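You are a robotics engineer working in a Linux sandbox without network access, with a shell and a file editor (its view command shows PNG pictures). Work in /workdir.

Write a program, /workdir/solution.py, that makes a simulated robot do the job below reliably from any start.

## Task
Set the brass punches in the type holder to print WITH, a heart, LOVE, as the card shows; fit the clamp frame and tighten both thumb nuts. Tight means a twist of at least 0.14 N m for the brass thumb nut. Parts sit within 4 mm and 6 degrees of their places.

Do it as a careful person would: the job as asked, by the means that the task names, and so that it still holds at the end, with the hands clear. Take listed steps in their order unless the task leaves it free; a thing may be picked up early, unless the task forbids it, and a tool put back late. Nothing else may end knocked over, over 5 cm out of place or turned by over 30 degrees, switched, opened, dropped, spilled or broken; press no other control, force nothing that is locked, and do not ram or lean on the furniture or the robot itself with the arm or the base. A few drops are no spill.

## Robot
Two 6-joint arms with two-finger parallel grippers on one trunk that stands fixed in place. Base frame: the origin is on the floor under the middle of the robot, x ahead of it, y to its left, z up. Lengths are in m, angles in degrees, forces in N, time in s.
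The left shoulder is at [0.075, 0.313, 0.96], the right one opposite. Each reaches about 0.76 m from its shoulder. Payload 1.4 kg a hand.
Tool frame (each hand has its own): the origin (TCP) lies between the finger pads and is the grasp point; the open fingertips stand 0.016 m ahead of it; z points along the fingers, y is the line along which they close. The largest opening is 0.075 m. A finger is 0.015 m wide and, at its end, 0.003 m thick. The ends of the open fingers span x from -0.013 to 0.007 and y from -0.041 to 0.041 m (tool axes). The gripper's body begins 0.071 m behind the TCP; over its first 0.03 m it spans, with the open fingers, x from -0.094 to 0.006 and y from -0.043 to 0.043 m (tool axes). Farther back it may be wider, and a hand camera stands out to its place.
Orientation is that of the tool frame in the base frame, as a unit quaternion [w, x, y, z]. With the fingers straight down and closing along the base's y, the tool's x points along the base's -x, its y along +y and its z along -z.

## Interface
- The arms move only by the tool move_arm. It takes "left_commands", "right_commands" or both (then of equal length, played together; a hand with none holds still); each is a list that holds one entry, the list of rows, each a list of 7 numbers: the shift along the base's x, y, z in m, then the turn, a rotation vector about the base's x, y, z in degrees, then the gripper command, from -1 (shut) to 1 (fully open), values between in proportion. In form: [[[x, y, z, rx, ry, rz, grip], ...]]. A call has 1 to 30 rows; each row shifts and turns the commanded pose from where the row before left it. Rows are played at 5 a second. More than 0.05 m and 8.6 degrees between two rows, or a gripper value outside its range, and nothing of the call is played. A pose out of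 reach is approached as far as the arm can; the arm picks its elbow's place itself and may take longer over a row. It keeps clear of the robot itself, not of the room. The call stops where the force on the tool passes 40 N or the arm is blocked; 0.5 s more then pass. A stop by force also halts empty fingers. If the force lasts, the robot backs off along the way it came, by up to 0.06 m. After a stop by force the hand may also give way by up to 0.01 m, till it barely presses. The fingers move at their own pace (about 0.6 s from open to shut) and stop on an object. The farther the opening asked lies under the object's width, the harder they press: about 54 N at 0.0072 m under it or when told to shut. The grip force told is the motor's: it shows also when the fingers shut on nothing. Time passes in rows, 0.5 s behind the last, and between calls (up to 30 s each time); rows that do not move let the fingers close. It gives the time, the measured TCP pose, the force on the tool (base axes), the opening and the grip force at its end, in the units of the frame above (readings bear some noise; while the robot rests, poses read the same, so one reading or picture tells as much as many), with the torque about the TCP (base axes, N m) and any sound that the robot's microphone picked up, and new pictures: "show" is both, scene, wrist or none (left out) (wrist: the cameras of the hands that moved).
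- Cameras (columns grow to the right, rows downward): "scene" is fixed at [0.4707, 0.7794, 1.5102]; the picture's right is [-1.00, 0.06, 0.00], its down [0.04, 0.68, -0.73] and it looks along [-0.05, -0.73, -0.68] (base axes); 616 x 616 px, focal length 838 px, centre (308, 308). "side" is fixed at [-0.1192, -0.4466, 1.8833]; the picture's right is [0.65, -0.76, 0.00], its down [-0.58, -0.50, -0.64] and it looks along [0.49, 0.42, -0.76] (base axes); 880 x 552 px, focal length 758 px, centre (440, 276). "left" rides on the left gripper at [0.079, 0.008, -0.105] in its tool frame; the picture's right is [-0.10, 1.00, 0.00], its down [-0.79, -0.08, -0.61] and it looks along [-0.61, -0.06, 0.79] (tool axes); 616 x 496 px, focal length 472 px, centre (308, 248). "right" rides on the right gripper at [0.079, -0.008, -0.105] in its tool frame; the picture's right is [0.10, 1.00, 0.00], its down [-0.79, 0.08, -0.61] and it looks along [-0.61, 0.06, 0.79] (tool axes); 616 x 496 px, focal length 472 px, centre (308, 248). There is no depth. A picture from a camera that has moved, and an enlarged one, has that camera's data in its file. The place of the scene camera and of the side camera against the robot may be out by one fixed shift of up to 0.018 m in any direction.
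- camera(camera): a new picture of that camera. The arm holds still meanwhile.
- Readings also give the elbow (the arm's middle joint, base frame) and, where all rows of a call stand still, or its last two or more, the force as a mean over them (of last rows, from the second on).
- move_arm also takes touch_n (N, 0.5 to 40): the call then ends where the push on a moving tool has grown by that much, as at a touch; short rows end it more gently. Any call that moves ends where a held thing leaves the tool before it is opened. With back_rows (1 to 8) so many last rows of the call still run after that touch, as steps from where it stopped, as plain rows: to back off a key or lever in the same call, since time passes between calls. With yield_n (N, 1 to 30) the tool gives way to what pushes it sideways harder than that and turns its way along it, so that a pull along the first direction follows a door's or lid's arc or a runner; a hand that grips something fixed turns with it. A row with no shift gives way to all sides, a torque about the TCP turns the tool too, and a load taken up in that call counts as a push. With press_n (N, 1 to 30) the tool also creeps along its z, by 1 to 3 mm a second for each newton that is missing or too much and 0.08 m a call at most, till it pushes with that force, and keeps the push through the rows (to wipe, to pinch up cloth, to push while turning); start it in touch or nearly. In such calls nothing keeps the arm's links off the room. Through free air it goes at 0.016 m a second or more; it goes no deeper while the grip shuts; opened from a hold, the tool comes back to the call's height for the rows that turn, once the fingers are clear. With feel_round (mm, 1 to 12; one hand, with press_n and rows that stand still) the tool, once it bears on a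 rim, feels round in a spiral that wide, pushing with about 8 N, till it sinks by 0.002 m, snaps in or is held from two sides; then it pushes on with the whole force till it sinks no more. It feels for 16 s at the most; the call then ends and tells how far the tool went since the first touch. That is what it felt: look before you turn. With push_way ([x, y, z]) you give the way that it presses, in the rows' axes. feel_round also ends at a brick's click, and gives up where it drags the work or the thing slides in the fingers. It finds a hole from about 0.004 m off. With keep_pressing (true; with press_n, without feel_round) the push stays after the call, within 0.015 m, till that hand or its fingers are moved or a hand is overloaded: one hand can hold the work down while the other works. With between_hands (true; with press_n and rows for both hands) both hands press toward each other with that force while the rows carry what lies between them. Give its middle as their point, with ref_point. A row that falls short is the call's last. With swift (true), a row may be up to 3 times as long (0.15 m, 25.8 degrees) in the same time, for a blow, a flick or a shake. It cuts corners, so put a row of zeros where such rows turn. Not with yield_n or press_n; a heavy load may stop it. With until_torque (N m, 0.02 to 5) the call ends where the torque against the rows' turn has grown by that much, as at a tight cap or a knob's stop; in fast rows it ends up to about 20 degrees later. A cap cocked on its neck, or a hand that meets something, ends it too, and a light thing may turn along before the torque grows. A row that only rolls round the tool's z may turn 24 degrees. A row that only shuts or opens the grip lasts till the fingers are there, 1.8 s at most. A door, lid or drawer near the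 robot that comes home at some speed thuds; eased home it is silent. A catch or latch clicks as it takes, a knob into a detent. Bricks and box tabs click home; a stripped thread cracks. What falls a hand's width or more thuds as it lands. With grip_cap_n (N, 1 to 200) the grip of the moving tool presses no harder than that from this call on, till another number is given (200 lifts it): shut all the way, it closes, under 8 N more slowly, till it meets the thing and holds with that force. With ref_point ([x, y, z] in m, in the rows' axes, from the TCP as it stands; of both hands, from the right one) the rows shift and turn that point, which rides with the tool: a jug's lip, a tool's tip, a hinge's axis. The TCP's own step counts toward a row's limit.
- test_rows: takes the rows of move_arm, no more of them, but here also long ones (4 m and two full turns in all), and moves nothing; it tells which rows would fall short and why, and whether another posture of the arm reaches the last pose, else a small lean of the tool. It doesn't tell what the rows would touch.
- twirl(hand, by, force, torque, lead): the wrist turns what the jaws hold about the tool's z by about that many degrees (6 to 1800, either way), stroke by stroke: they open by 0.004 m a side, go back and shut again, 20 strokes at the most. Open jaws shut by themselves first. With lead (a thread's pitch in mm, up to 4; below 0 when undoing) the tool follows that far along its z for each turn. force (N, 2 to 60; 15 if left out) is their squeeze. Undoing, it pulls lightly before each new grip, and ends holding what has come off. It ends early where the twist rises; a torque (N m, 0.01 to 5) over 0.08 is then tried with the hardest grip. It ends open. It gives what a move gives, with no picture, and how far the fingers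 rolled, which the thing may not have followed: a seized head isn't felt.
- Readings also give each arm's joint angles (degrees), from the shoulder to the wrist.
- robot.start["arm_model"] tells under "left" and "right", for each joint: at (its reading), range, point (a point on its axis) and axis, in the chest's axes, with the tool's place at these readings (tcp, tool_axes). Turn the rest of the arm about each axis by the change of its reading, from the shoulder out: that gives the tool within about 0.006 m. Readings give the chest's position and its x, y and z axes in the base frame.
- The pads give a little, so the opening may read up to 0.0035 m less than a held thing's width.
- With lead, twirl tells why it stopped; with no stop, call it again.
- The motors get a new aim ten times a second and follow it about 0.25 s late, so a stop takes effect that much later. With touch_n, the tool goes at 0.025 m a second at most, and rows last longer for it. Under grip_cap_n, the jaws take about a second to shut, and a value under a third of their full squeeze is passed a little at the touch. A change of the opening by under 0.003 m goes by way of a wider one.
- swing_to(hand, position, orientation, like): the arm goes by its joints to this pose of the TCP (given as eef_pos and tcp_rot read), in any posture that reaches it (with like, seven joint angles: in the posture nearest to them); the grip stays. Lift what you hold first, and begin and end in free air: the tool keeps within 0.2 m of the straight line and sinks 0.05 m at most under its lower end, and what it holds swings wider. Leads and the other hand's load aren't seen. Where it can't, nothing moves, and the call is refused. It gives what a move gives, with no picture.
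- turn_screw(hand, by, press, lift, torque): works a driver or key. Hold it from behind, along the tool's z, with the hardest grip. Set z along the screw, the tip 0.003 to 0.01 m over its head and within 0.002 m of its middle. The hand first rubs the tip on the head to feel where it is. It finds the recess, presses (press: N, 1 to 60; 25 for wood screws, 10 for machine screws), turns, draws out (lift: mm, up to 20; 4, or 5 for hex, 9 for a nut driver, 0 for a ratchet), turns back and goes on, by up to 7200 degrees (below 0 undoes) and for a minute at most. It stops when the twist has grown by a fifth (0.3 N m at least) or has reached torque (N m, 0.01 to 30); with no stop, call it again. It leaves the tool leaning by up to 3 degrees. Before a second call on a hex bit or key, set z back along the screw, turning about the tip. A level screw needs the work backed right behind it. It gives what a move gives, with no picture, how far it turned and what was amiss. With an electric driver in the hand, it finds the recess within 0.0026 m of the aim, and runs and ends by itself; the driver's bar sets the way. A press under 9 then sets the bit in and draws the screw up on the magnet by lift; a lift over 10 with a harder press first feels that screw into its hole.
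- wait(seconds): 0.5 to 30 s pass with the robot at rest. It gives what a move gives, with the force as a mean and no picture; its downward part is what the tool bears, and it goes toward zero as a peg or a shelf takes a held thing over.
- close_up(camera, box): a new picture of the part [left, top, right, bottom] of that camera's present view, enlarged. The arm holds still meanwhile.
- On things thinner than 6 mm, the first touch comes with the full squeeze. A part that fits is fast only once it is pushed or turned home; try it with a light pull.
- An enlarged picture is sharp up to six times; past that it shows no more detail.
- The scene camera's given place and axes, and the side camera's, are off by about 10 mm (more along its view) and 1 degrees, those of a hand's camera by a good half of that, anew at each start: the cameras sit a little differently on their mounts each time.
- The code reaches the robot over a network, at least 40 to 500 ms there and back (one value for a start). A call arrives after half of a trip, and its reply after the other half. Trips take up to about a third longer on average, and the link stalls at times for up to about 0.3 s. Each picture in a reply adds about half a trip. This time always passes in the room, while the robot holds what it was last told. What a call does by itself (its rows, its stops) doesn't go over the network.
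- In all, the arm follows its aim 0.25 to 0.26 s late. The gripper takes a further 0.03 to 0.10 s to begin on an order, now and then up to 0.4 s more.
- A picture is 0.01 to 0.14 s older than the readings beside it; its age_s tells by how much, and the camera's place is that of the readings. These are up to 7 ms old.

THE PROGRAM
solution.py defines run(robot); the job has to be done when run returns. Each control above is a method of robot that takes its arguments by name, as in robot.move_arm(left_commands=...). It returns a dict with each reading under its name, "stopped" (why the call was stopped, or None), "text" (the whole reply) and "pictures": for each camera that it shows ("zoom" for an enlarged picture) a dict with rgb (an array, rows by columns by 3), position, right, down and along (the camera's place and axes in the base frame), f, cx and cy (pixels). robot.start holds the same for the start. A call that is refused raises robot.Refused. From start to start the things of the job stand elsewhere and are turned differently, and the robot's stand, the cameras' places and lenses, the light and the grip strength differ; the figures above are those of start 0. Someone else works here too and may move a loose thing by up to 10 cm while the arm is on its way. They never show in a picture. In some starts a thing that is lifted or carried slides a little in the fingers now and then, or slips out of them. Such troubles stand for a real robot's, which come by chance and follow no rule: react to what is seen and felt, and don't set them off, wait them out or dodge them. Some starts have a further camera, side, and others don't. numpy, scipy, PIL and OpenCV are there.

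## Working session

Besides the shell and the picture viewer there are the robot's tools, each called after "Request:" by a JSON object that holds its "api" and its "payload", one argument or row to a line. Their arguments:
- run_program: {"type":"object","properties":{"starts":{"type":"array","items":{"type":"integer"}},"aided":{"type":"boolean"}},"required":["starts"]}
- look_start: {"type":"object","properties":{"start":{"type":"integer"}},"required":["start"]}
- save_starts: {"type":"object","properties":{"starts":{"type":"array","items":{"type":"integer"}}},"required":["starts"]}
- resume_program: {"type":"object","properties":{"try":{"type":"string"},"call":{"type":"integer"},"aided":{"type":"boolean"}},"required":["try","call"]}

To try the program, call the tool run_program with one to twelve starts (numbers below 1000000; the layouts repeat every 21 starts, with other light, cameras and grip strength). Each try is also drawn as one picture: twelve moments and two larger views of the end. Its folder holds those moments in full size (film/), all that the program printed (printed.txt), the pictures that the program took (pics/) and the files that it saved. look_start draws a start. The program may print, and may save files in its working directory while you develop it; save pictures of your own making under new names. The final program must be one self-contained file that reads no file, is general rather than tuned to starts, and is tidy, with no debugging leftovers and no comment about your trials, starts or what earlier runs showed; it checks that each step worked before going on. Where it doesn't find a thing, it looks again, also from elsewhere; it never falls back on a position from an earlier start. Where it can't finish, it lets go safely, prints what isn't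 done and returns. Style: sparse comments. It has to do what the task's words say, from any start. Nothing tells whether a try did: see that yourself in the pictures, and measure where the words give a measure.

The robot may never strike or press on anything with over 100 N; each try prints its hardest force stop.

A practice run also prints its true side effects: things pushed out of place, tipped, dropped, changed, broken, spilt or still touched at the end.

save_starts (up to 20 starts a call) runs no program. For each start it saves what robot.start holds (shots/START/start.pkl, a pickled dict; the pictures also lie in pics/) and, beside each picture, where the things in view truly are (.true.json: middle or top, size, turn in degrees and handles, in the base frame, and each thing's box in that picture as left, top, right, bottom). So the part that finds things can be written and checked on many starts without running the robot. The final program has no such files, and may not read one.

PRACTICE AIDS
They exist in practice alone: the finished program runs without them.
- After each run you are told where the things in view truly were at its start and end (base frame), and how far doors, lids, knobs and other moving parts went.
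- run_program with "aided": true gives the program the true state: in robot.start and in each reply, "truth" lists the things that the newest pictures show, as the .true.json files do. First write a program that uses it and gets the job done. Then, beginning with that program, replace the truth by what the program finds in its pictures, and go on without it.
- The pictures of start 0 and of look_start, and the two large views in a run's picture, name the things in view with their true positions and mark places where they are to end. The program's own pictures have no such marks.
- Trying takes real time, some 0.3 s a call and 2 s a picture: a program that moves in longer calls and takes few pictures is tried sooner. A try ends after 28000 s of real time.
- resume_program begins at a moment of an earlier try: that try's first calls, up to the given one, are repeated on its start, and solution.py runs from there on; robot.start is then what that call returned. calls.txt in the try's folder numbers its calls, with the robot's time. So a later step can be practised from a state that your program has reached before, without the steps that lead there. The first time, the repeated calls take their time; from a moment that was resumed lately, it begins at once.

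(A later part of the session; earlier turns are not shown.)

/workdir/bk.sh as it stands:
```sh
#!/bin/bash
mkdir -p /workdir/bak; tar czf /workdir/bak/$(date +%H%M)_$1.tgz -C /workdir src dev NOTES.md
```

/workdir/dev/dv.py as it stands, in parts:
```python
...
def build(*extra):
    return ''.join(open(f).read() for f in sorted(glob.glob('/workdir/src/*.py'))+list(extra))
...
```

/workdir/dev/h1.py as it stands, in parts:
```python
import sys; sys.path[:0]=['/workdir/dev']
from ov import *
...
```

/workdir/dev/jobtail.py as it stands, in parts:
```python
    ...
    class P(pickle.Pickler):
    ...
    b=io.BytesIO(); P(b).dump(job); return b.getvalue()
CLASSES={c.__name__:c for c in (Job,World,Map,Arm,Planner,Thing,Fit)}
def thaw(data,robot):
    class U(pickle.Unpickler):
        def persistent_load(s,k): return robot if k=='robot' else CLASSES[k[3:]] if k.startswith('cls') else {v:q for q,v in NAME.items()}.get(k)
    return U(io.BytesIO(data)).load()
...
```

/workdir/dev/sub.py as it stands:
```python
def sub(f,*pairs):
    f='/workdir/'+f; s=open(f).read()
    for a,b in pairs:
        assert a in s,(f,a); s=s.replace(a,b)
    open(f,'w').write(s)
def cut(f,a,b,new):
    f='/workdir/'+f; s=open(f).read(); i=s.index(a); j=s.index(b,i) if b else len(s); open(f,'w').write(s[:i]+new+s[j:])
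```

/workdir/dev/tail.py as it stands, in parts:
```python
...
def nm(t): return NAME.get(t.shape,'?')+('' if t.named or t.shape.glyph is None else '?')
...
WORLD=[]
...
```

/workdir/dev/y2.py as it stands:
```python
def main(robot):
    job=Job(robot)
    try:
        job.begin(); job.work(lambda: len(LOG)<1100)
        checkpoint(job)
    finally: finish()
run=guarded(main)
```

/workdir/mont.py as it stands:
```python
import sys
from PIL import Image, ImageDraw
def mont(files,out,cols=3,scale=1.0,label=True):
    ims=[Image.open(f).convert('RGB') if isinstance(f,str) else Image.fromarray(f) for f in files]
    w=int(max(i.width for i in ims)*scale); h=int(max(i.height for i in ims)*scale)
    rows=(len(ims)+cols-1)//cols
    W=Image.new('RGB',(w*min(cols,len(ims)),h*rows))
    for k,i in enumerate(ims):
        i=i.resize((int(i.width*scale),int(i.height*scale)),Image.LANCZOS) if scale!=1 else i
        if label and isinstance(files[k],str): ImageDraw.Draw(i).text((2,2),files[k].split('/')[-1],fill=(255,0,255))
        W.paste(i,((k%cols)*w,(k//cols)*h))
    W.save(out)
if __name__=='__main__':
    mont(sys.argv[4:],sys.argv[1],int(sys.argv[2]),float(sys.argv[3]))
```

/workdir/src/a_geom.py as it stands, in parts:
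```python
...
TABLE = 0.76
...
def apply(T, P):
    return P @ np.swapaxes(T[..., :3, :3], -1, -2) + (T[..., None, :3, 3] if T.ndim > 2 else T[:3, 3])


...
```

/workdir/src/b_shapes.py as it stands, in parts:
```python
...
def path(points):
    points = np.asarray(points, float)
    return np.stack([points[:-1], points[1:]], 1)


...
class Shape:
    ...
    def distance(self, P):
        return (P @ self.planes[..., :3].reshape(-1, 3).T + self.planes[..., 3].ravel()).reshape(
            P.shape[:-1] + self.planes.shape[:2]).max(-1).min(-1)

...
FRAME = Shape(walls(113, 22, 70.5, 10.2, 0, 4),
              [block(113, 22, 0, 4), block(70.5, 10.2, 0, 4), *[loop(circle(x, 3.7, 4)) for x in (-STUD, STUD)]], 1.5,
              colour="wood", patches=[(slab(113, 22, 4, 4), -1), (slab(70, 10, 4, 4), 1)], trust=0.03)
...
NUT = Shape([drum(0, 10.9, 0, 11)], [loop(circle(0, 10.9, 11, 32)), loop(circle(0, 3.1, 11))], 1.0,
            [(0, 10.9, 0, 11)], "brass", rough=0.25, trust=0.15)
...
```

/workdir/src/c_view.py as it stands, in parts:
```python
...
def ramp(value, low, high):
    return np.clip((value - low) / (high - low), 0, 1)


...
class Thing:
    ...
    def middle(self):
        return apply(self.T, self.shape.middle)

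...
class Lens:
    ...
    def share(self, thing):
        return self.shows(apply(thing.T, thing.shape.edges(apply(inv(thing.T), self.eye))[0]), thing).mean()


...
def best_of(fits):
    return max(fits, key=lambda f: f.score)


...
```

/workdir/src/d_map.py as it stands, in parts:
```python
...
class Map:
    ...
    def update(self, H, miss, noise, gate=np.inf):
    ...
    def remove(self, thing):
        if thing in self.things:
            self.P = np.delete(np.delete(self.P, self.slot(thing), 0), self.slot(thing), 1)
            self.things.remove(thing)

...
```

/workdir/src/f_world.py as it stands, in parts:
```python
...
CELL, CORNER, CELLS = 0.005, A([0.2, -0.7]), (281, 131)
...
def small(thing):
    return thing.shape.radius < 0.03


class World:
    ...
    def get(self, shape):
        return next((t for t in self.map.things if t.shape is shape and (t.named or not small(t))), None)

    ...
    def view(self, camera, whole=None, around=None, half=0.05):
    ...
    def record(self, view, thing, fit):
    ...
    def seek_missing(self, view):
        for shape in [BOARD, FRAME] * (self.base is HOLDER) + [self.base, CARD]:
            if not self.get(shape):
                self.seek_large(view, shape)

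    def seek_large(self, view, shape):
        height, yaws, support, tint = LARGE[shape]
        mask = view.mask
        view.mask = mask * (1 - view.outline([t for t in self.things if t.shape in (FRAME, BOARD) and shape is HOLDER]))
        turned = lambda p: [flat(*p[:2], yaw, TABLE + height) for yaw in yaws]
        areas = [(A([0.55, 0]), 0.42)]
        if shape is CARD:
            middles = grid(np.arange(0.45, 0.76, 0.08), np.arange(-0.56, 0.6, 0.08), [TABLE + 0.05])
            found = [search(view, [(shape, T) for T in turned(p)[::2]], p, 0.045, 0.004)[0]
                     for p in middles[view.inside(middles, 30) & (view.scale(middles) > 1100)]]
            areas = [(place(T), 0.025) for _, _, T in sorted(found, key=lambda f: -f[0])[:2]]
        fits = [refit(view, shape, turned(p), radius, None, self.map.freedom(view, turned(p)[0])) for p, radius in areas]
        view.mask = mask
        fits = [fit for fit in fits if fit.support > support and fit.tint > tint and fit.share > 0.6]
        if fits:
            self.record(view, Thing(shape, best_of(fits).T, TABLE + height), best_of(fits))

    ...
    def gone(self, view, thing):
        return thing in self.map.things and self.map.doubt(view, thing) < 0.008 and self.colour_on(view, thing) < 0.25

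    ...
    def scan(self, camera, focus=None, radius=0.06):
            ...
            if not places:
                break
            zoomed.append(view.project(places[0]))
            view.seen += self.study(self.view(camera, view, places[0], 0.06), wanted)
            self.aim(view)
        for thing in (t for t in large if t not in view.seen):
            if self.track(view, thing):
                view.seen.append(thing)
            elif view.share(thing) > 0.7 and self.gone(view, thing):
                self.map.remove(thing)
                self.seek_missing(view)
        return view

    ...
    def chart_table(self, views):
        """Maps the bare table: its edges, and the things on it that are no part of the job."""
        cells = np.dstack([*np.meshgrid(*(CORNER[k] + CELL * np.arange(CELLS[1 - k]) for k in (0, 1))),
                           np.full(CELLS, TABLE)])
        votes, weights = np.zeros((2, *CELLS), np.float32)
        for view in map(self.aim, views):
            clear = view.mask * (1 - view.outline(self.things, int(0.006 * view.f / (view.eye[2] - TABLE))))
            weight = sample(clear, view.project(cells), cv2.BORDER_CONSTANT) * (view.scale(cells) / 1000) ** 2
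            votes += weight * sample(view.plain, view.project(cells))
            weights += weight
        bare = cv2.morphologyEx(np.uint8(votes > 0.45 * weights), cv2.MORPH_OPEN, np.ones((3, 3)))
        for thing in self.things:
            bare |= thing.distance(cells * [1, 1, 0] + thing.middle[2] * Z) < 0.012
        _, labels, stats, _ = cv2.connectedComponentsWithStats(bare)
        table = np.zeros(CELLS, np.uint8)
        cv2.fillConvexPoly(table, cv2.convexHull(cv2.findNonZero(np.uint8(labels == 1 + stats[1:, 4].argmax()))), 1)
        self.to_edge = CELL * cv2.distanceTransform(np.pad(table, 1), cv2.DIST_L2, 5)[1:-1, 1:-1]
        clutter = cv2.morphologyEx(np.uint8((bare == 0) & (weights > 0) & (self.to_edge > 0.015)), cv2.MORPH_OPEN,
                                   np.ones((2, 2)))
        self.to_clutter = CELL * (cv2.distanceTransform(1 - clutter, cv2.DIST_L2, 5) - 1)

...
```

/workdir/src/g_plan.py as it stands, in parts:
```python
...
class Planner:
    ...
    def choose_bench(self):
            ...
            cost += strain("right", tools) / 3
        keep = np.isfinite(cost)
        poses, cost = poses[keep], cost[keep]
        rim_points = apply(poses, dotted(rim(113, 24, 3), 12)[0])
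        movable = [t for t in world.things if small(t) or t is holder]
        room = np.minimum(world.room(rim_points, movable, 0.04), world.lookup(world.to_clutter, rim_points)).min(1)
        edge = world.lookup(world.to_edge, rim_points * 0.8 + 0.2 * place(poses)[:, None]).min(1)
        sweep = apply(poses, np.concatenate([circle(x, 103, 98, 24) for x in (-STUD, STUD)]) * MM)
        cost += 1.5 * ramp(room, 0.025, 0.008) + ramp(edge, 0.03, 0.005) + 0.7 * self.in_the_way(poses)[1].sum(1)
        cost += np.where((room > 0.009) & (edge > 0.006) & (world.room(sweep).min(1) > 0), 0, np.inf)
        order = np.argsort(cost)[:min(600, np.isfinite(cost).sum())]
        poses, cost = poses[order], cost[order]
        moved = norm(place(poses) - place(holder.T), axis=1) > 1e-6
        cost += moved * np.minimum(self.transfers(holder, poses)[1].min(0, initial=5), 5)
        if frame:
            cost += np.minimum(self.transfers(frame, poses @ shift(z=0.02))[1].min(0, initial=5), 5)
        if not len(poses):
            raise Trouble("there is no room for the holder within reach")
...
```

Request:
{"api": "run_program", "payload": {
  "starts": [1,0],
  "aided": true
}}

```text
start 1: the program ran to its end; ended at 83 s after 59 calls; force stops 0; side effects: none; picture: runs/017_start1/film.png
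truly, at the start (base frame, m): type holder middle [0.476, -0.111, 0.775], turned 76.0 degrees; letter w punch middle [0.338, 0.228, 0.772], turned -92.0 degrees; letter i punch middle [0.298, 0.162, 0.772], turned -170.0 degrees; letter t punch middle [0.502, 0.239, 0.772], turned 32.0 degrees; letter h punch middle [0.417, 0.142, 0.782], turned 116.0 degrees; heart punch middle [0.455, 0.272, 0.772], turned 20.0 degrees; letter l punch middle [0.332, 0.171, 0.783], turned 28.0 degrees; letter o punch middle [0.376, 0.036, 0.783], turned 38.0 degrees; letter v punch middle [0.297, 0.022, 0.772], turned 113.0 degrees; letter e punch middle [0.434, 0.219, 0.772], turned 173.0 degrees; clamp frame middle [0.349, -0.13, 0.774], turned -92.0 degrees; brass thumb nut middle [0.574, -0.041, 0.765], turned -87.0 degrees; brass thumb nut middle [0.324, -0.345, 0.765], turned -121.0 degrees; letter n punch middle [0.418, 0.081, 0.78], turned -90.0 degrees; type board middle [0.418, 0.1, 0.765], turned -90.0 degrees; letter a punch middle [0.48, 0.157, 0.78], turned -90.0 degrees
truly, at the end (base frame, m): type holder middle [0.476, -0.111, 0.775], turned 76.0 degrees; letter w punch middle [0.338, 0.228, 0.772], turned -92.0 degrees; letter i punch middle [0.298, 0.162, 0.772], turned -170.0 degrees; letter t punch middle [0.502, 0.239, 0.772], turned 32.0 degrees; letter h punch middle [0.417, 0.142, 0.782], turned 116.0 degrees; heart punch middle [0.455, 0.272, 0.772], turned 20.0 degrees; letter l punch middle [0.332, 0.171, 0.783], turned 28.0 degrees; letter o punch middle [0.376, 0.036, 0.783], turned 38.0 degrees; letter v punch middle [0.297, 0.022, 0.772], turned 113.0 degrees; letter e punch middle [0.434, 0.219, 0.772], turned 173.0 degrees; clamp frame middle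 [0.349, -0.13, 0.774], turned -92.0 degrees; brass thumb nut middle [0.574, -0.041, 0.765], turned -87.0 degrees; brass thumb nut middle [0.324, -0.345, 0.765], turned -121.0 degrees; setting card middle [0.49, -0.344, 0.815], turned -90.0 degrees; frame rest middle [0.349, -0.13, 0.766], turned -92.0 degrees; letter a punch middle [0.48, 0.157, 0.78], turned -90.0 degrees
Traceback (most recent call last):
  File "solution.py", line 1782, in run
    try: main(Spy(robot))
         ~~~~^^^^^^^^^^^^
  File "solution.py", line 1840, in main
    job.begin(); job.work(lambda: len(LOG)<1100)
                 ~~~~~~~~^^^^^^^^^^^^^^^^^^^^^^^
  File "solution.py", line 1731, in work
    if not more() or not self.step():
                         ~~~~~~~~~^^
  File "solution.py", line 1765, in g
    r=f(*a,**k)
  File "solution.py", line 1698, in step
    planner.choose_bench()
    ~~~~~~~~~~~~~~~~~~~~^^
  File "solution.py", line 1765, in g
    r=f(*a,**k)
  File "solution.py", line 1433, in choose_bench
    raise Trouble("there is no room for the holder within reach")
<run_path>.Trouble: there is no room for the holder within reach

calls 59 pics 36 t 82.0 cpu 36

start 0: the program ran to its end; ended at 103 s after 71 calls; force stops 0; side effects: none; picture: runs/017_start0/film.png
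truly, at the start (base frame, m): type holder middle [0.653, -0.032, 0.775], turned -92.0 degrees; letter w punch middle [0.486, 0.035, 0.772], turned 25.0 degrees; letter i punch middle [0.543, 0.3, 0.764], turned 102.0 degrees; letter t punch middle [0.46, 0.216, 0.772], turned -91.0 degrees; letter h punch middle [0.495, 0.157, 0.783], turned 78.0 degrees; heart punch middle [0.686, 0.246, 0.772], turned -48.0 degrees; letter l punch middle [0.533, 0.344, 0.772], turned -162.0 degrees; letter o punch middle [0.682, 0.143, 0.772], turned -15.0 degrees; letter v punch middle [0.614, 0.34, 0.772], turned 82.0 degrees; letter e punch middle [0.451, 0.236, 0.766], turned -117.0 degrees; clamp frame middle [0.56, -0.036, 0.774], turned -94.0 degrees; brass thumb nut middle [0.492, -0.052, 0.765], turned 175.0 degrees; brass thumb nut middle [0.489, -0.164, 0.765], turned -24.0 degrees; frame rest middle [0.56, -0.036, 0.766], turned -94.0 degrees; setting card middle [0.634, -0.247, 0.815], turned -95.0 degrees; letter n punch middle [0.568, 0.181, 0.78], turned -90.0 degrees
truly, at the end (base frame, m): type holder middle [0.653, -0.032, 0.775], turned -92.0 degrees; letter w punch middle [0.486, 0.035, 0.772], turned 25.0 degrees; letter i punch middle [0.543, 0.3, 0.764], turned 102.0 degrees; letter t punch middle [0.46, 0.216, 0.772], turned -91.0 degrees; letter h punch middle [0.495, 0.157, 0.783], turned 78.0 degrees; heart punch middle [0.686, 0.246, 0.772], turned -48.0 degrees; letter l punch middle [0.533, 0.344, 0.772], turned -162.0 degrees; letter o punch middle [0.682, 0.143, 0.772], turned -15.0 degrees; letter v punch middle [0.614, 0.34, 0.772], turned 82.0 degrees; letter e punch middle [0.451, 0.236, 0.766], turned -117.0 degrees; clamp frame middle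 [0.56, -0.036, 0.774], turned -94.0 degrees; brass thumb nut middle [0.492, -0.052, 0.765], turned 175.0 degrees; brass thumb nut middle [0.542, -0.206, 0.765], turned 79.0 degrees; setting card middle [0.634, -0.247, 0.815], turned -95.0 degrees; frame rest middle [0.56, -0.036, 0.766], turned -94.0 degrees; plywood plaque middle [0.765, -0.23, 0.764], turned -102.0 degrees
st recent call last):
  File "solution.py", line 1782, in run
    try: main(Spy(robot))
         ~~~~^^^^^^^^^^^^
  File "solution.py", line 1840, in main
    job.begin(); job.work(lambda: len(LOG)<1100)
                 ~~~~~~~~^^^^^^^^^^^^^^^^^^^^^^^
  File "solution.py", line 1731, in work
    if not more() or not self.step():
                         ~~~~~~~~~^^
  File "solution.py", line 1764, in g
    if before: before(*a,**k)
               ~~~~~~^^^^^^^^
  File "solution.py", line 1815, in checkpoint
    job.world.last_fit=None; CK[BASE[0]+len(LOG)]=freeze(job); say('CK',BASE[0]+len(LOG))
                                                  ~~~~~~^^^^^
  File "solution.py", line 1807, in freeze
    b=io.BytesIO(); P(b).dump(job); return b.getvalue()
                    ~~~~~~~~~^^^^^
_pickle.PicklingError: Can't pickle <class '<run_path>.Plan'>: import of module '<run_path>' failed

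calls 71 pics 37 t 103.3 cpu 33
```

```bash
cd /workdir && python - <<'E'
import sys; sys.path[:0]=['/workdir/dev']
from sub import *
sub('dev/jobtail.py',("Thing,Fit)}","Thing,Fit,Plan)}"))
open('dev/ck.py','w').write('''"g,job=load(run,call=None)"
import sys; sys.path[:0]=['/workdir/dev']
import dv,pickle,numpy as np,cv2
g={}; exec(compile(dv.build('/workdir/dev/tail.py','/workdir/dev/jobtail.py'),'sol','exec'),g); globals().update(g)
def load(run,call=None):
    C=pickle.load(open('/workdir/runs/%s/ck.pkl'%run,'rb')); job=thaw(C[call or max(C)],None); WORLD.append(job.world); return job
def chart(job,extra=(),S=4):
    w=job.world; im=np.dstack([np.where(w.to_edge>0,200,60)]*3).astype(np.uint8); im[w.to_clutter<=0]=(0,0,200); im=cv2.resize(im,None,fx=S,fy=S,interpolation=cv2.INTER_NEAREST)
    px=lambda P: np.int32(((P[...,:2]-CORNER)/CELL+.5)*S)
    im=np.ascontiguousarray(im.transpose(1,0,2)[::-1,::-1]); H,W=im.shape[:2]
    for t,col in [(t,(0,110,0)) for t in w.things]+[(t,(255,0,0)) for t in extra]:
        p=px(apply(t.T,t.shape.corners)); p=np.c_[W-1-p[:,1],H-1-p[:,0]].astype(np.int32); cv2.polylines(im,[cv2.convexHull(p)],True,col,1); cv2.putText(im,nm(t)[:3],tuple(map(int,p.mean(0)+[-6,4])),0,.35,(0,0,0))
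    return im
''')
E
python - <<'E'
import sys; sys.path[:0]=['/workdir/dev']
from ck import *
cv2.imwrite('v/m.png',np.vstack([chart(load('017_start1')),chart(load('017_start0'))]))
E
grep -E "NEW|miss" runs/017_start1/trace.txt | cut -c5-120 | grep -v "NEW s [A-Z]"
```

```text
p5      19   NEW s board [421.9 123.5 760. ] yaw 89.5 tilt 0.0 d [  0.3  -0.4 -21. ] sup 0.95 tint 0.89 let 0.00 sh 
p5      19   NEW s frame [ 350.6 -108.5  772. ] yaw -92.8 tilt 0.0 d [-0.1  0.  -0.2] sup 0.73 tint 0.62 let 0.00 sh
p8      19   NEW s heart [458.6 294.2 760. ] yaw 19.0 tilt 0.1 d [ 0.8 -0.5  2.7] sup 0.83 tint 0.87 let 0.98 sh 1.0
p9      19   NEW s nut [575.1 -22.4 760. ] yaw 4.2 tilt 0.0 d [1.3 0.5 2.1] sup 0.88 tint 0.94 let 0.00 sh 1.00
p16     38   NEW l holder [ 480.2 -101.1  760. ] yaw -104.8 tilt 0.0 d [-1.2  0.8  2.7] sup 0.69 tint 0.87 let 0.00 
p28     61   miss r L
p31     69   NEW r card [ 506.8 -346.2  760. ] yaw -88.2 tilt 0.0 d [-0.1  0.   0.1] sup 0.57 tint 0.85 let 0.00 sh 
p33     72   NEW r nut [ 331.7 -343.5  760. ] yaw -9.3 tilt 0.1 d [-0.6  0.1 -0.2] sup 0.91 tint 0.86 let 0.00 sh 1.
p34     75   miss r frame
p35     82   NEW s frame [ 356.1 -127.3  772. ] yaw -92.4 tilt 0.0 d [-0. -0. -0.] sup 0.72 tint 0.59 let 0.00 sh 1.
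p36     82   miss s nut
p36     82   miss s card
```

View /workdir/v/m.png

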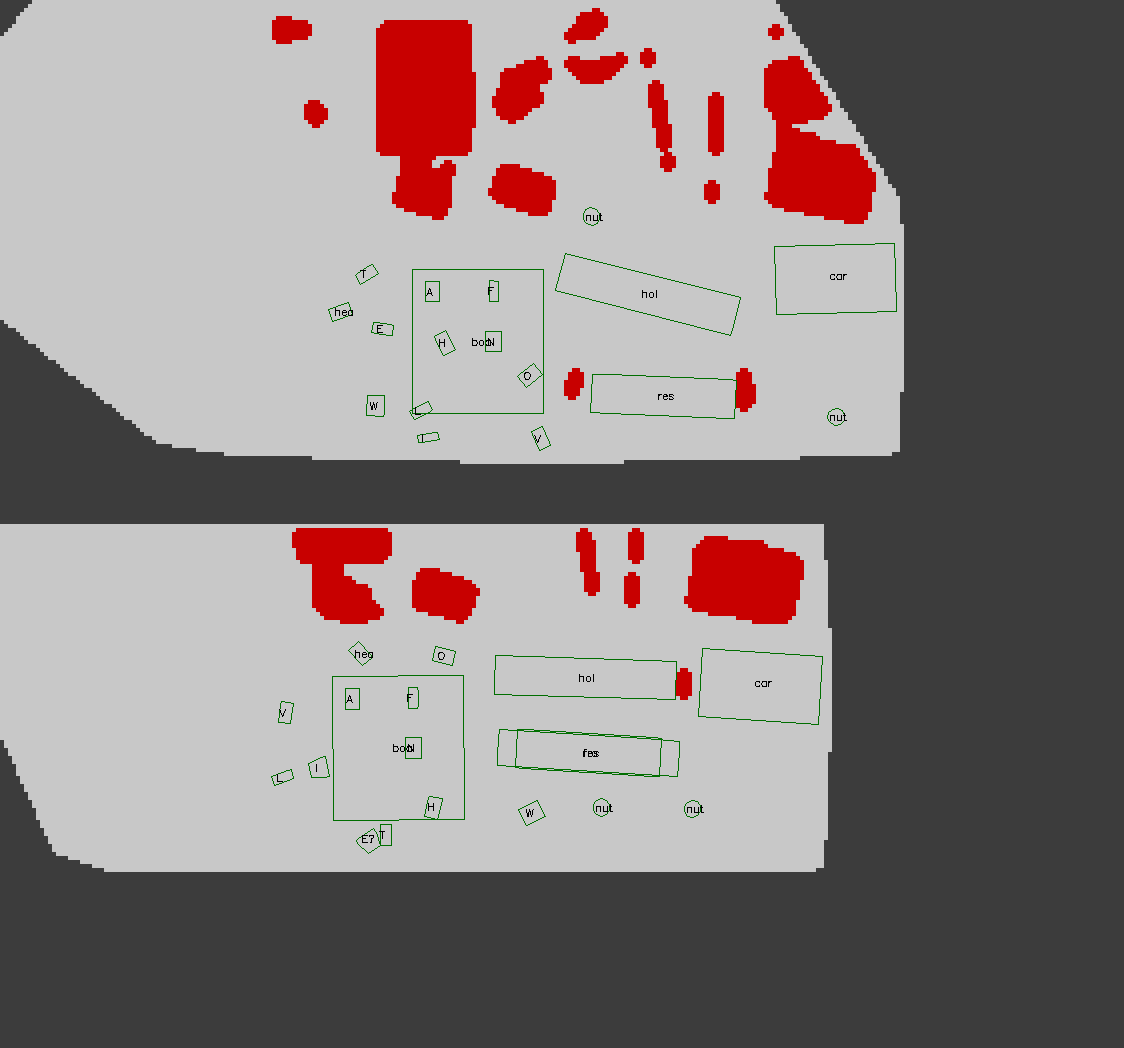

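```bash
cd /workdir && python - <<'E'
import sys; sys.path[:0]=['/workdir/dev']
from sub import *
sub('src/f_world.py',('''            elif view.share(thing) > 0.7 and self.gone(view, thing):
                self.map.remove(thing)
                self.seek_missing(view)
''','''            elif view.share(thing) > 0.7 and thing.shape in (self.base, FRAME):
                self.seek_large(view, thing.shape)
'''),
("            self.record(view, Thing(shape, best_of(fits).T, TABLE + height), best_of(fits))","            self.record(view, self.get(shape) or Thing(shape, best_of(fits).T, TABLE + height), best_of(fits))"),
("bare |= thing.distance(cells * [1, 1, 0] + thing.middle[2] * Z) < 0.012","bare |= thing.distance(cells * [1, 1, 0] + thing.middle[2] * Z) < (0.014 if small(thing) else 0.024)"))
sub('src/g_plan.py',("cost += 1.5 * ramp(room, 0.025, 0.008) +","cost += 1.5 * ramp(room, 0.025, 0.008) + 2 * ramp(room, 0.01, 0.004) +"),("(room > 0.009) & (edge > 0.006)","(room > 0.004) & (edge > 0.006)"))
E
./mk.sh dev/tail.py dev/jobtail.py dev/y2.py
cat > dev/tr.sh <<'E'
#!/bin/bash
# tr.sh RUN [from pattern] : compact trace
grep -v " MAP " /workdir/runs/$1/trace.txt | sed -n "/${2:-BENCH}/,\$p" | grep -vE "saw . (card|board|frame)|miss . (card|board)" | cut -c1-${3:-165}
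E
cat > dev/sum.sh <<'E'
#!/bin/bash
grep -E "BENCH|TAKE|SLIP|PUT BACK|  set |  frame|##|REFUSED|Error|Trouble|hold False|go False|NUT" /workdir/runs/$1/trace.txt | sed -E 's/ +/ /g; s/ tilt 0\.[0-9]//g; s/\.[0-9]+ / /g' | cut -c1-${2:-150}
E
chmod +x dev/*.sh
```

```text
1842 solution.py
```

Request:
{"api": "run_program", "payload": {
  "starts": [1,0],
  "aided": true
}}

```text
start 1: the program ran to its end; ended at 920 s after 593 calls; force stops 0; side effects: none; picture: runs/018_start1/film.png
truly, at the start (base frame, m): type holder middle [0.476, -0.111, 0.775], turned 76.0 degrees; letter w punch middle [0.338, 0.228, 0.772], turned -92.0 degrees; letter i punch middle [0.298, 0.162, 0.772], turned -170.0 degrees; letter t punch middle [0.502, 0.239, 0.772], turned 32.0 degrees; letter h punch middle [0.417, 0.142, 0.782], turned 116.0 degrees; heart punch middle [0.455, 0.272, 0.772], turned 20.0 degrees; letter l punch middle [0.332, 0.171, 0.783], turned 28.0 degrees; letter o punch middle [0.376, 0.036, 0.783], turned 38.0 degrees; letter v punch middle [0.297, 0.022, 0.772], turned 113.0 degrees; letter e punch middle [0.434, 0.219, 0.772], turned 173.0 degrees; clamp frame middle [0.349, -0.13, 0.774], turned -92.0 degrees; brass thumb nut middle [0.574, -0.041, 0.765], turned -87.0 degrees; brass thumb nut middle [0.324, -0.345, 0.765], turned -121.0 degrees; letter n punch middle [0.418, 0.081, 0.78], turned -90.0 degrees; type board middle [0.418, 0.1, 0.765], turned -90.0 degrees; letter a punch middle [0.48, 0.157, 0.78], turned -90.0 degrees
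truly, at the end (base frame, m): type holder middle [0.402, -0.263, 0.775], turned 78.0 degrees; letter w punch middle [0.391, -0.32, 0.782], turned -102.0 degrees; letter i punch middle [0.394, -0.305, 0.782], turned -102.0 degrees; letter t punch middle [0.396, -0.293, 0.782], turned -102.0 degrees; letter h punch middle [0.399, -0.278, 0.782], turned 78.0 degrees; heart punch middle [0.402, -0.263, 0.782], turned -102.0 degrees; letter l punch middle [0.406, -0.249, 0.782], turned -102.0 degrees; letter o punch middle [0.409, -0.235, 0.782], turned 78.0 degrees; letter v punch middle [0.412, -0.219, 0.782], turned -102.0 degrees; letter e punch middle [0.415, -0.205, 0.782], turned -102.0 degrees; clamp frame middle [0.349, -0.13, 0.774], turned -92.0 degrees; brass thumb nut middle [0.574, -0.041, 0.765], turned -87.0 degrees; brass thumb nut middle [0.324, -0.345, 0.765], turned -121.0 degrees; frame rest middle [0.349, -0.13, 0.766], turned -92.0 degrees; setting card middle [0.49, -0.344, 0.815], turned -90.0 degrees; plywood plaque middle [0.615, -0.33, 0.764], turned -102.0 degrees
Traceback (most recent call last):
  File "solution.py", line 1781, in run
    try: main(Spy(robot))
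         ~~~~^^^^^^^^^^^^
  File "solution.py", line 1839, in main
    job.begin(); job.work(lambda: len(LOG)<1100)
                 ~~~~~~~~^^^^^^^^^^^^^^^^^^^^^^^
  File "solution.py", line 1730, in work
    if not more() or not self.step():
                         ~~~~~~~~~^^
  File "solution.py", line 1764, in g
    r=f(*a,**k)
  File "solution.py", line 1705, in step
    self.fit_frame(self.find(FRAME), holder)
    ~~~~~~~~~~~~~~^^^^^^^^^^^^^^^^^^^^^^^^^^
  File "solution.py", line 1650, in fit_frame
    raise Trouble("the frame cannot be brought onto the holder")
<run_path>.Trouble: the frame cannot be brought onto the holder

calls 593 pics 121 t 920.1 cpu 114

start 0: the program ran to its end; ended at 865 s after 598 calls; force stops 0; side effects: none; picture: runs/018_start0/film.png
truly, at the start (base frame, m): type holder middle [0.653, -0.032, 0.775], turned -92.0 degrees; letter w punch middle [0.486, 0.035, 0.772], turned 25.0 degrees; letter i punch middle [0.543, 0.3, 0.764], turned 102.0 degrees; letter t punch middle [0.46, 0.216, 0.772], turned -91.0 degrees; letter h punch middle [0.495, 0.157, 0.783], turned 78.0 degrees; heart punch middle [0.686, 0.246, 0.772], turned -48.0 degrees; letter l punch middle [0.533, 0.344, 0.772], turned -162.0 degrees; letter o punch middle [0.682, 0.143, 0.772], turned -15.0 degrees; letter v punch middle [0.614, 0.34, 0.772], turned 82.0 degrees; letter e punch middle [0.451, 0.236, 0.766], turned -117.0 degrees; clamp frame middle [0.56, -0.036, 0.774], turned -94.0 degrees; brass thumb nut middle [0.492, -0.052, 0.765], turned 175.0 degrees; brass thumb nut middle [0.489, -0.164, 0.765], turned -24.0 degrees; frame rest middle [0.56, -0.036, 0.766], turned -94.0 degrees; setting card middle [0.634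, -0.247, 0.815], turned -95.0 degrees; letter n punch middle [0.568, 0.181, 0.78], turned -90.0 degrees
truly, at the end (base frame, m): type holder middle [0.467, -0.196, 0.775], turned -90.0 degrees; letter i punch middle [0.466, -0.238, 0.782], turned -90.0 degrees; letter t punch middle [0.466, -0.227, 0.782], turned -90.0 degrees; letter h punch middle [0.467, -0.211, 0.782], turned 90.0 degrees; heart punch middle [0.466, -0.195, 0.782], turned -90.0 degrees; letter l punch middle [0.466, -0.181, 0.782], turned -91.0 degrees; letter o punch middle [0.467, -0.166, 0.782], turned -91.0 degrees; letter v punch middle [0.467, -0.15, 0.782], turned -91.0 degrees; letter e punch middle [0.467, -0.136, 0.782], turned -91.0 degrees; clamp frame middle [0.56, -0.036, 0.774], turned -94.0 degrees; brass thumb nut middle [0.492, -0.052, 0.765], turned 175.0 degrees; brass thumb nut middle [0.541, -0.202, 0.765], turned -121.0 degrees; frame rest middle [0.56, -0.036, 0.766], turned -94.0 degrees; setting card middle [0.634, -0.247, 0.815], turned -95.0 degrees; plywood plaque middle [0.765, -0.23, 0.764], turned -102.0 degrees; letter n punch middle [0.549, 0.19, 0.78], turned -83.0 degrees
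Traceback (most recent call last):
  File "solution.py", line 1781, in run
    try: main(Spy(robot))
         ~~~~^^^^^^^^^^^^
  File "solution.py", line 1839, in main
    job.begin(); job.work(lambda: len(LOG)<1100)
                 ~~~~~~~~^^^^^^^^^^^^^^^^^^^^^^^
  File "solution.py", line 1730, in work
    if not more() or not self.step():
                         ~~~~~~~~~^^
  File "solution.py", line 1764, in g
    r=f(*a,**k)
  File "solution.py", line 1705, in step
    self.fit_frame(self.find(FRAME), holder)
    ~~~~~~~~~~~~~~^^^^^^^^^^^^^^^^^^^^^^^^^^
  File "solution.py", line 1650, in fit_frame
    raise Trouble("the frame cannot be brought onto the holder")
<run_path>.Trouble: the frame cannot be brought onto the holder

calls 598 pics 148 t 865.4 cpu 97
```

```bash
cd /workdir && ./bk.sh nine; dev/sum.sh 018_start0 | cut -d' ' -f2,3,5- ; dev/sum.sh 018_start1 | grep -v TAKE | cut -d' ' -f2,3,5-
```

```text
53 p33 BENCH [ 476. -200. 760.] yaw -90 2.02
53 p33 TAKE nut [ 497 -163 760. ] yaw 5 right lean 0 slant 0 w21 sp34 k2 c0 -> [ 547. -204. 760.] yaw -90.0
69 p36 BENCH [ 470. -200. 760.] yaw -90 1.32
69 p36 TAKE holder [660 -28 760. ] yaw -91 right lean 25 slant 25 w10 sp22 k102 c0 -> [ 470. -200. 760.] yaw -90.0
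71 p37 NOT TAKEN op 74.90
71 p37 BENCH [ 476. -200. 760.] yaw -90 1.33
71 p37 TAKE holder [660 -32 760. ] yaw -91 right lean 25 slant 25 w10 sp22 k102 c0 -> [ 476. -200. 760.] yaw -90.0
88 p40 TAKE W [492 36 759.9] yaw 25 left lean 6 slant 0 w18 sp30 k6 c0 -> [459. 5. 760.] yaw -45.0
94 p43 ## move_arm None ['left hand out of reach, approached as far as the arm can: row 3 (row 3: joint 4 at its end (1 is at the shoulder); shor
97 p46 NOT TAKEN op 30.20
97 p46 TAKE W [492 37 760. ] yaw 25 left lean 6 slant 0 w18 sp30 k6 c0 -> [459. 5. 760.] yaw -45.0
99 p47 NOT TAKEN op 30.20
99 p47 TAKE W [497 35 760. ] yaw 25 left lean 12 slant 0 w21 sp34 k270012 c0 -> [459. -6. 760.] yaw 135.0
p49 148 TAKEN op 33.30
p49 148 W [510. 24 776.3] yaw 26 tilt 3 left lean 15 slant 0 w18 sp30 k12 c0 -> [459. -6. 760.] yaw -45.0
p49 152 move_arm None ['left hand out of reach, approached as far as the arm can: row 8 (row 8: joint 4 at its end (1 is at the shoulder); shor
p51 154 move_arm None ['left hand out of reach, approached as far as the arm can: row 2 (row 2: joint 4 at its end (1 is at the shoulder); shor
p56 154 TAKEN op 30.20
p56 154 W [498 32. 771.3] yaw 25 tilt 3 left lean 9 slant 0 w21 sp34 k270006 c0 -> [459. -17. 760.] yaw -45.0
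p57 160 TAKEN op 33.30
p57 160 W [488 39. 759.9] yaw 25 left lean 12 slant 0 w21 sp34 k270012 c0 -> [459. -28. 760.] yaw 120.0
p58 163 TAKEN op 33.30
p58 163 W [492. 36. 760.] yaw 26 left lean 12 slant 0 w18 sp30 k12 c0 -> [459. -28. 760.] yaw -75.0
p62 186 W [458 -27 760. ] yaw -74 right lean 0 slant 0 w18 sp30 k-1 c0 
p67 228 W [57 0. 9.8] yaw 0.0
p67 228 I [549 291 764.5] yaw 33 tilt 90 left lean 30 slant 0 w18 sp30 k180060 c1 -> [459. -6. 760.9] yaw 135 tilt 11.7
p70 261 I [460 -6 760. ] yaw 134 right lean 0 slant 0 w18 sp30 k-1 c0 
p74 299 I [42 0. 9.8] yaw 0.0
p74 299 T [463 217 760. ] yaw -90 left lean 12 slant 0 w18 sp30 k180012 c0 -> [459. -6. 760.] yaw 135.0
p78 332 T [459. -6 760. ] yaw 134 right lean 0 slant 0 w18 sp30 k-1 c0 
p82 366 T [30 0. 9.8] yaw 0.0
p82 366 H [497 157 771.3] yaw -101 tilt 9 left lean 4 slant 0 w16 sp29 k90012 c0 -> [459. -6. 760.] yaw -60.0
p85 397 H [459 -6 760. ] yaw -59 right lean 0 slant 0 w18 sp30 k-1 c0 
p89 436 H [14 0. 9.8] yaw 0.0
p89 436 heart [690 249. 760.1] yaw -48 left lean 48 slant 0 w18 sp30 k48 c0 -> [459. -6. 760.] yaw -60.0
p90 452 False n 3 err [ 6 -1 8.2] 2 F [-11. -0. 4.] 
p90 454 False n 1 err [ -6. -1 -11.5] 1 F [-3. -1. -2.] 
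p90 454 TAKEN op 29.90
p90 454 heart [690 248 760. ] yaw -48 left lean 42 slant 12 w18 sp33 k42 c0 -> [459. -6. 760.] yaw -60.0
p91 455 TAKEN op 32.80
p91 455 heart [688. 245 760. ] yaw -44 left lean 42 slant 0 w18 sp30 k42 c0 -> [459. -6. 760.] yaw -45.0
p92 460 move_arm None ['left hand out of reach, approached as far as the arm can: row 3 (row 3: the arm is stretched; short by 0 m and 0 degree
p92 460 False n 1 err [-4 4. 9.4] 0 F [1. 1. 1.] 
p92 462 TAKEN op 29.90
p92 462 heart [689 245 760. ] yaw -44 left lean 42 slant 0 w18 sp30 k42 c1 -> [459. -6. 760.] yaw -60.0
p93 468 move_arm None ['left hand out of reach, approached as far as the arm can: row 3 (row 3: the arm is stretched; short by 0 m and 0 degree
p93 468 False n 1 err [-13 2 -7.1] 2 F [ 4. 0. -4.] 
p93 469 False n 1 err [12 0 16.1] 3 F [-14. -1. 1.] 
p93 469 TAKEN op 29.90
p93 469 heart [689 245 760. ] yaw -43 left lean 36 slant 12 w18 sp33 k36 c1 -> [459. -6. 760.] yaw -45.0
p94 472 False n 1 err [ -7 1. -13.6] 2 F [10. 1. -2.] 
p94 474 False n 1 err [10 -1 16.3] 3 F [-14. 0. -0.] 
p94 474 TAKEN op 32.80
p94 474 heart [689 244 760. ] yaw -44 left lean 48 slant 0 w18 sp30 k48 c1 -> [459. -6. 760.] yaw -45.0
p95 476 TAKEN op 29.90
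p95 476 heart [688 244 760.1] yaw -43 left lean 48 slant 0 w18 sp30 k48 c1 -> [459. -6. 760.] yaw -60.0
p98 496 heart [461 -5 760. ] yaw -58 right lean 0 slant 0 w18 sp30 k-1 c0 
p102 538 heart [0 0. 9.8] yaw 0.0
p102 538 L [535 346 759.9] yaw -161 left lean 0 slant 0 w12 sp24 k90000 c0 -> [459. -6. 760.] yaw -45.0
p105 572 L [460 -6 760. ] yaw -44 right lean 0 slant 0 w18 sp30 k-1 c0 
p109 610 L [-15. 0. 9.8] yaw 0.0
p109 610 O [687 144 760. ] yaw -13 left lean 36 slant 0 w18 sp30 k36 c0 -> [459. -6. 760.] yaw -60.0
p110 624 move_arm None ['left hand out of reach, approached as far as the arm can: row 2 (row 2: the arm is stretched; short by 0 m and 0 degre
p110 624 False n 1 err [-12 3 1.7] 1 F [ 5. -1. -2.] 
p110 625 False n 1 err [ 9 -1 13. ] 2 F [-13. 3. -0.] 
p110 625 TAKEN op 30.20
p110 625 O [685 145 759.8] yaw -14 left lean 42 slant 0 w18 sp30 k42 c0 -> [459. -6. 760.] yaw -60.0
p111 627 TAKEN op 30.20
p111 627 O [687 144 760. ] yaw -14 left lean 42 slant 0 w18 sp30 k42 c0 -> [459. -6. 760.] yaw -60.0
p114 646 O [460 -7 760. ] yaw -60 right lean 0 slant 0 w18 sp30 k-1 c0 
p118 684 O [-28 0. 9.8] yaw 0.0
p118 684 V [616 342 760. ] yaw 82 left lean 18 slant 0 w15 sp27 k270018 c0 -> [459. -6. 760.] yaw 135.0
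p120 696 move_arm None ["left hand out of reach, approached as far as the arm can: row 3 (row 3: the arm can't take that pose from this posture
p124 696 TAKEN op 26.80
p124 696 V [619. 341 760. ] yaw 81 left lean 24 slant 0 w15 sp27 k270024 c0 -> [459. -6. 760.] yaw 120.0
p128 702 TAKEN op 26.80
p128 702 V [618 342 760. ] yaw 81 left lean 24 slant 0 w15 sp27 k270024 c0 -> [459. -6. 760.] yaw 120.0
p131 724 V [460. -5 760. ] yaw 120 right lean 0 slant 0 w18 sp30 k-1 c0 
p135 759 V FAILED [-48 -0 9.5] yaw 0 tilt 6.8
p135 759 V [ 475. -150 769.5] yaw -89 tilt 6 right lean 7 slant 0 w18 sp30 k-1 c0 
p139 791 V [-46. 0. 9.8] yaw 0.0
p139 791 E? [463 242 766.5] yaw 179 tilt 89 right lean 48 slant 0 w18 sp30 k179958 c0 -> [459. -6. 760.] yaw -45.0
p141 796 TAKEN op 30.10
p141 796 E [454 242 766.5] yaw -174 tilt 90 right lean 42 slant 12 w18 sp34 k-48 c1 -> [459. -6. 761.2] yaw 135 tilt 10.6
p144 822 E [458 -3 760. ] yaw 134 right lean 0 slant 0 w18 sp30 k-1 c0 
p148 865 E [-59 0. 9.8] yaw 0.0
raise Trouble("the cannot be brought onto the holder")
the frame be brought onto the holder
55 p35 BENCH [ 410. -260. 760.] yaw -102 1.47
p45 181 W [57 0. 9.8] yaw 0.0
p47 201 False d [0. 0. 0.] [-0. 0. -0.] sup 0 let 0 sh 0.67
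p52 248 I [42 0. 9.8] yaw 180.0
p59 322 T [31 0. 9.8] yaw 0.0
p70 418 H FAILED [16 2. 12.5] yaw 0.1
p77 475 move_arm None ['right hand out of reach, approached as far as the arm can: row 3 (row 3: joint 4 at its end (1 is at the shoulder); sho
p80 514 H FAILED [16. 5 13. ] yaw -1 tilt 14.6
p81 533 move_arm None ['right hand out of reach, approached as far as the arm can: row 19 (row 19: joint 4 at its end (1 is at the shoulder); s
p83 543 move_arm None ['right hand out of reach, approached as far as the arm can: row 2 (row 2: joint 4 at its end (1 is at the shoulder); sho
p86 562 move_arm None ['right hand out of reach, approached as far as the arm can: row 11 (row 11: joint 4 at its end (1 is at the shoulder); s
p89 584 H [15 0. 9.8] yaw 0.0
p96 665 heart [0 0. 9.8] yaw 0.0
p99 697 move_arm None ['right hand out of reach, approached as far as the arm can: row 14 (row 14: joint 4 at its end (1 is at the shoulder); s
p104 735 L [-15 0. 9.8] yaw 0.0
p108 772 O [-29 0. 9.8] yaw 0.0
p111 826 False n 1 err [-1 1 -9.6] 1 F [ 1. 1. -4.] 
p114 847 V [-45 0. 9.8] yaw 0.0
p121 920 E [-59 0. 9.8] yaw 0.0
raise Trouble("the cannot be brought onto the holder")
the frame be brought onto the holder
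```

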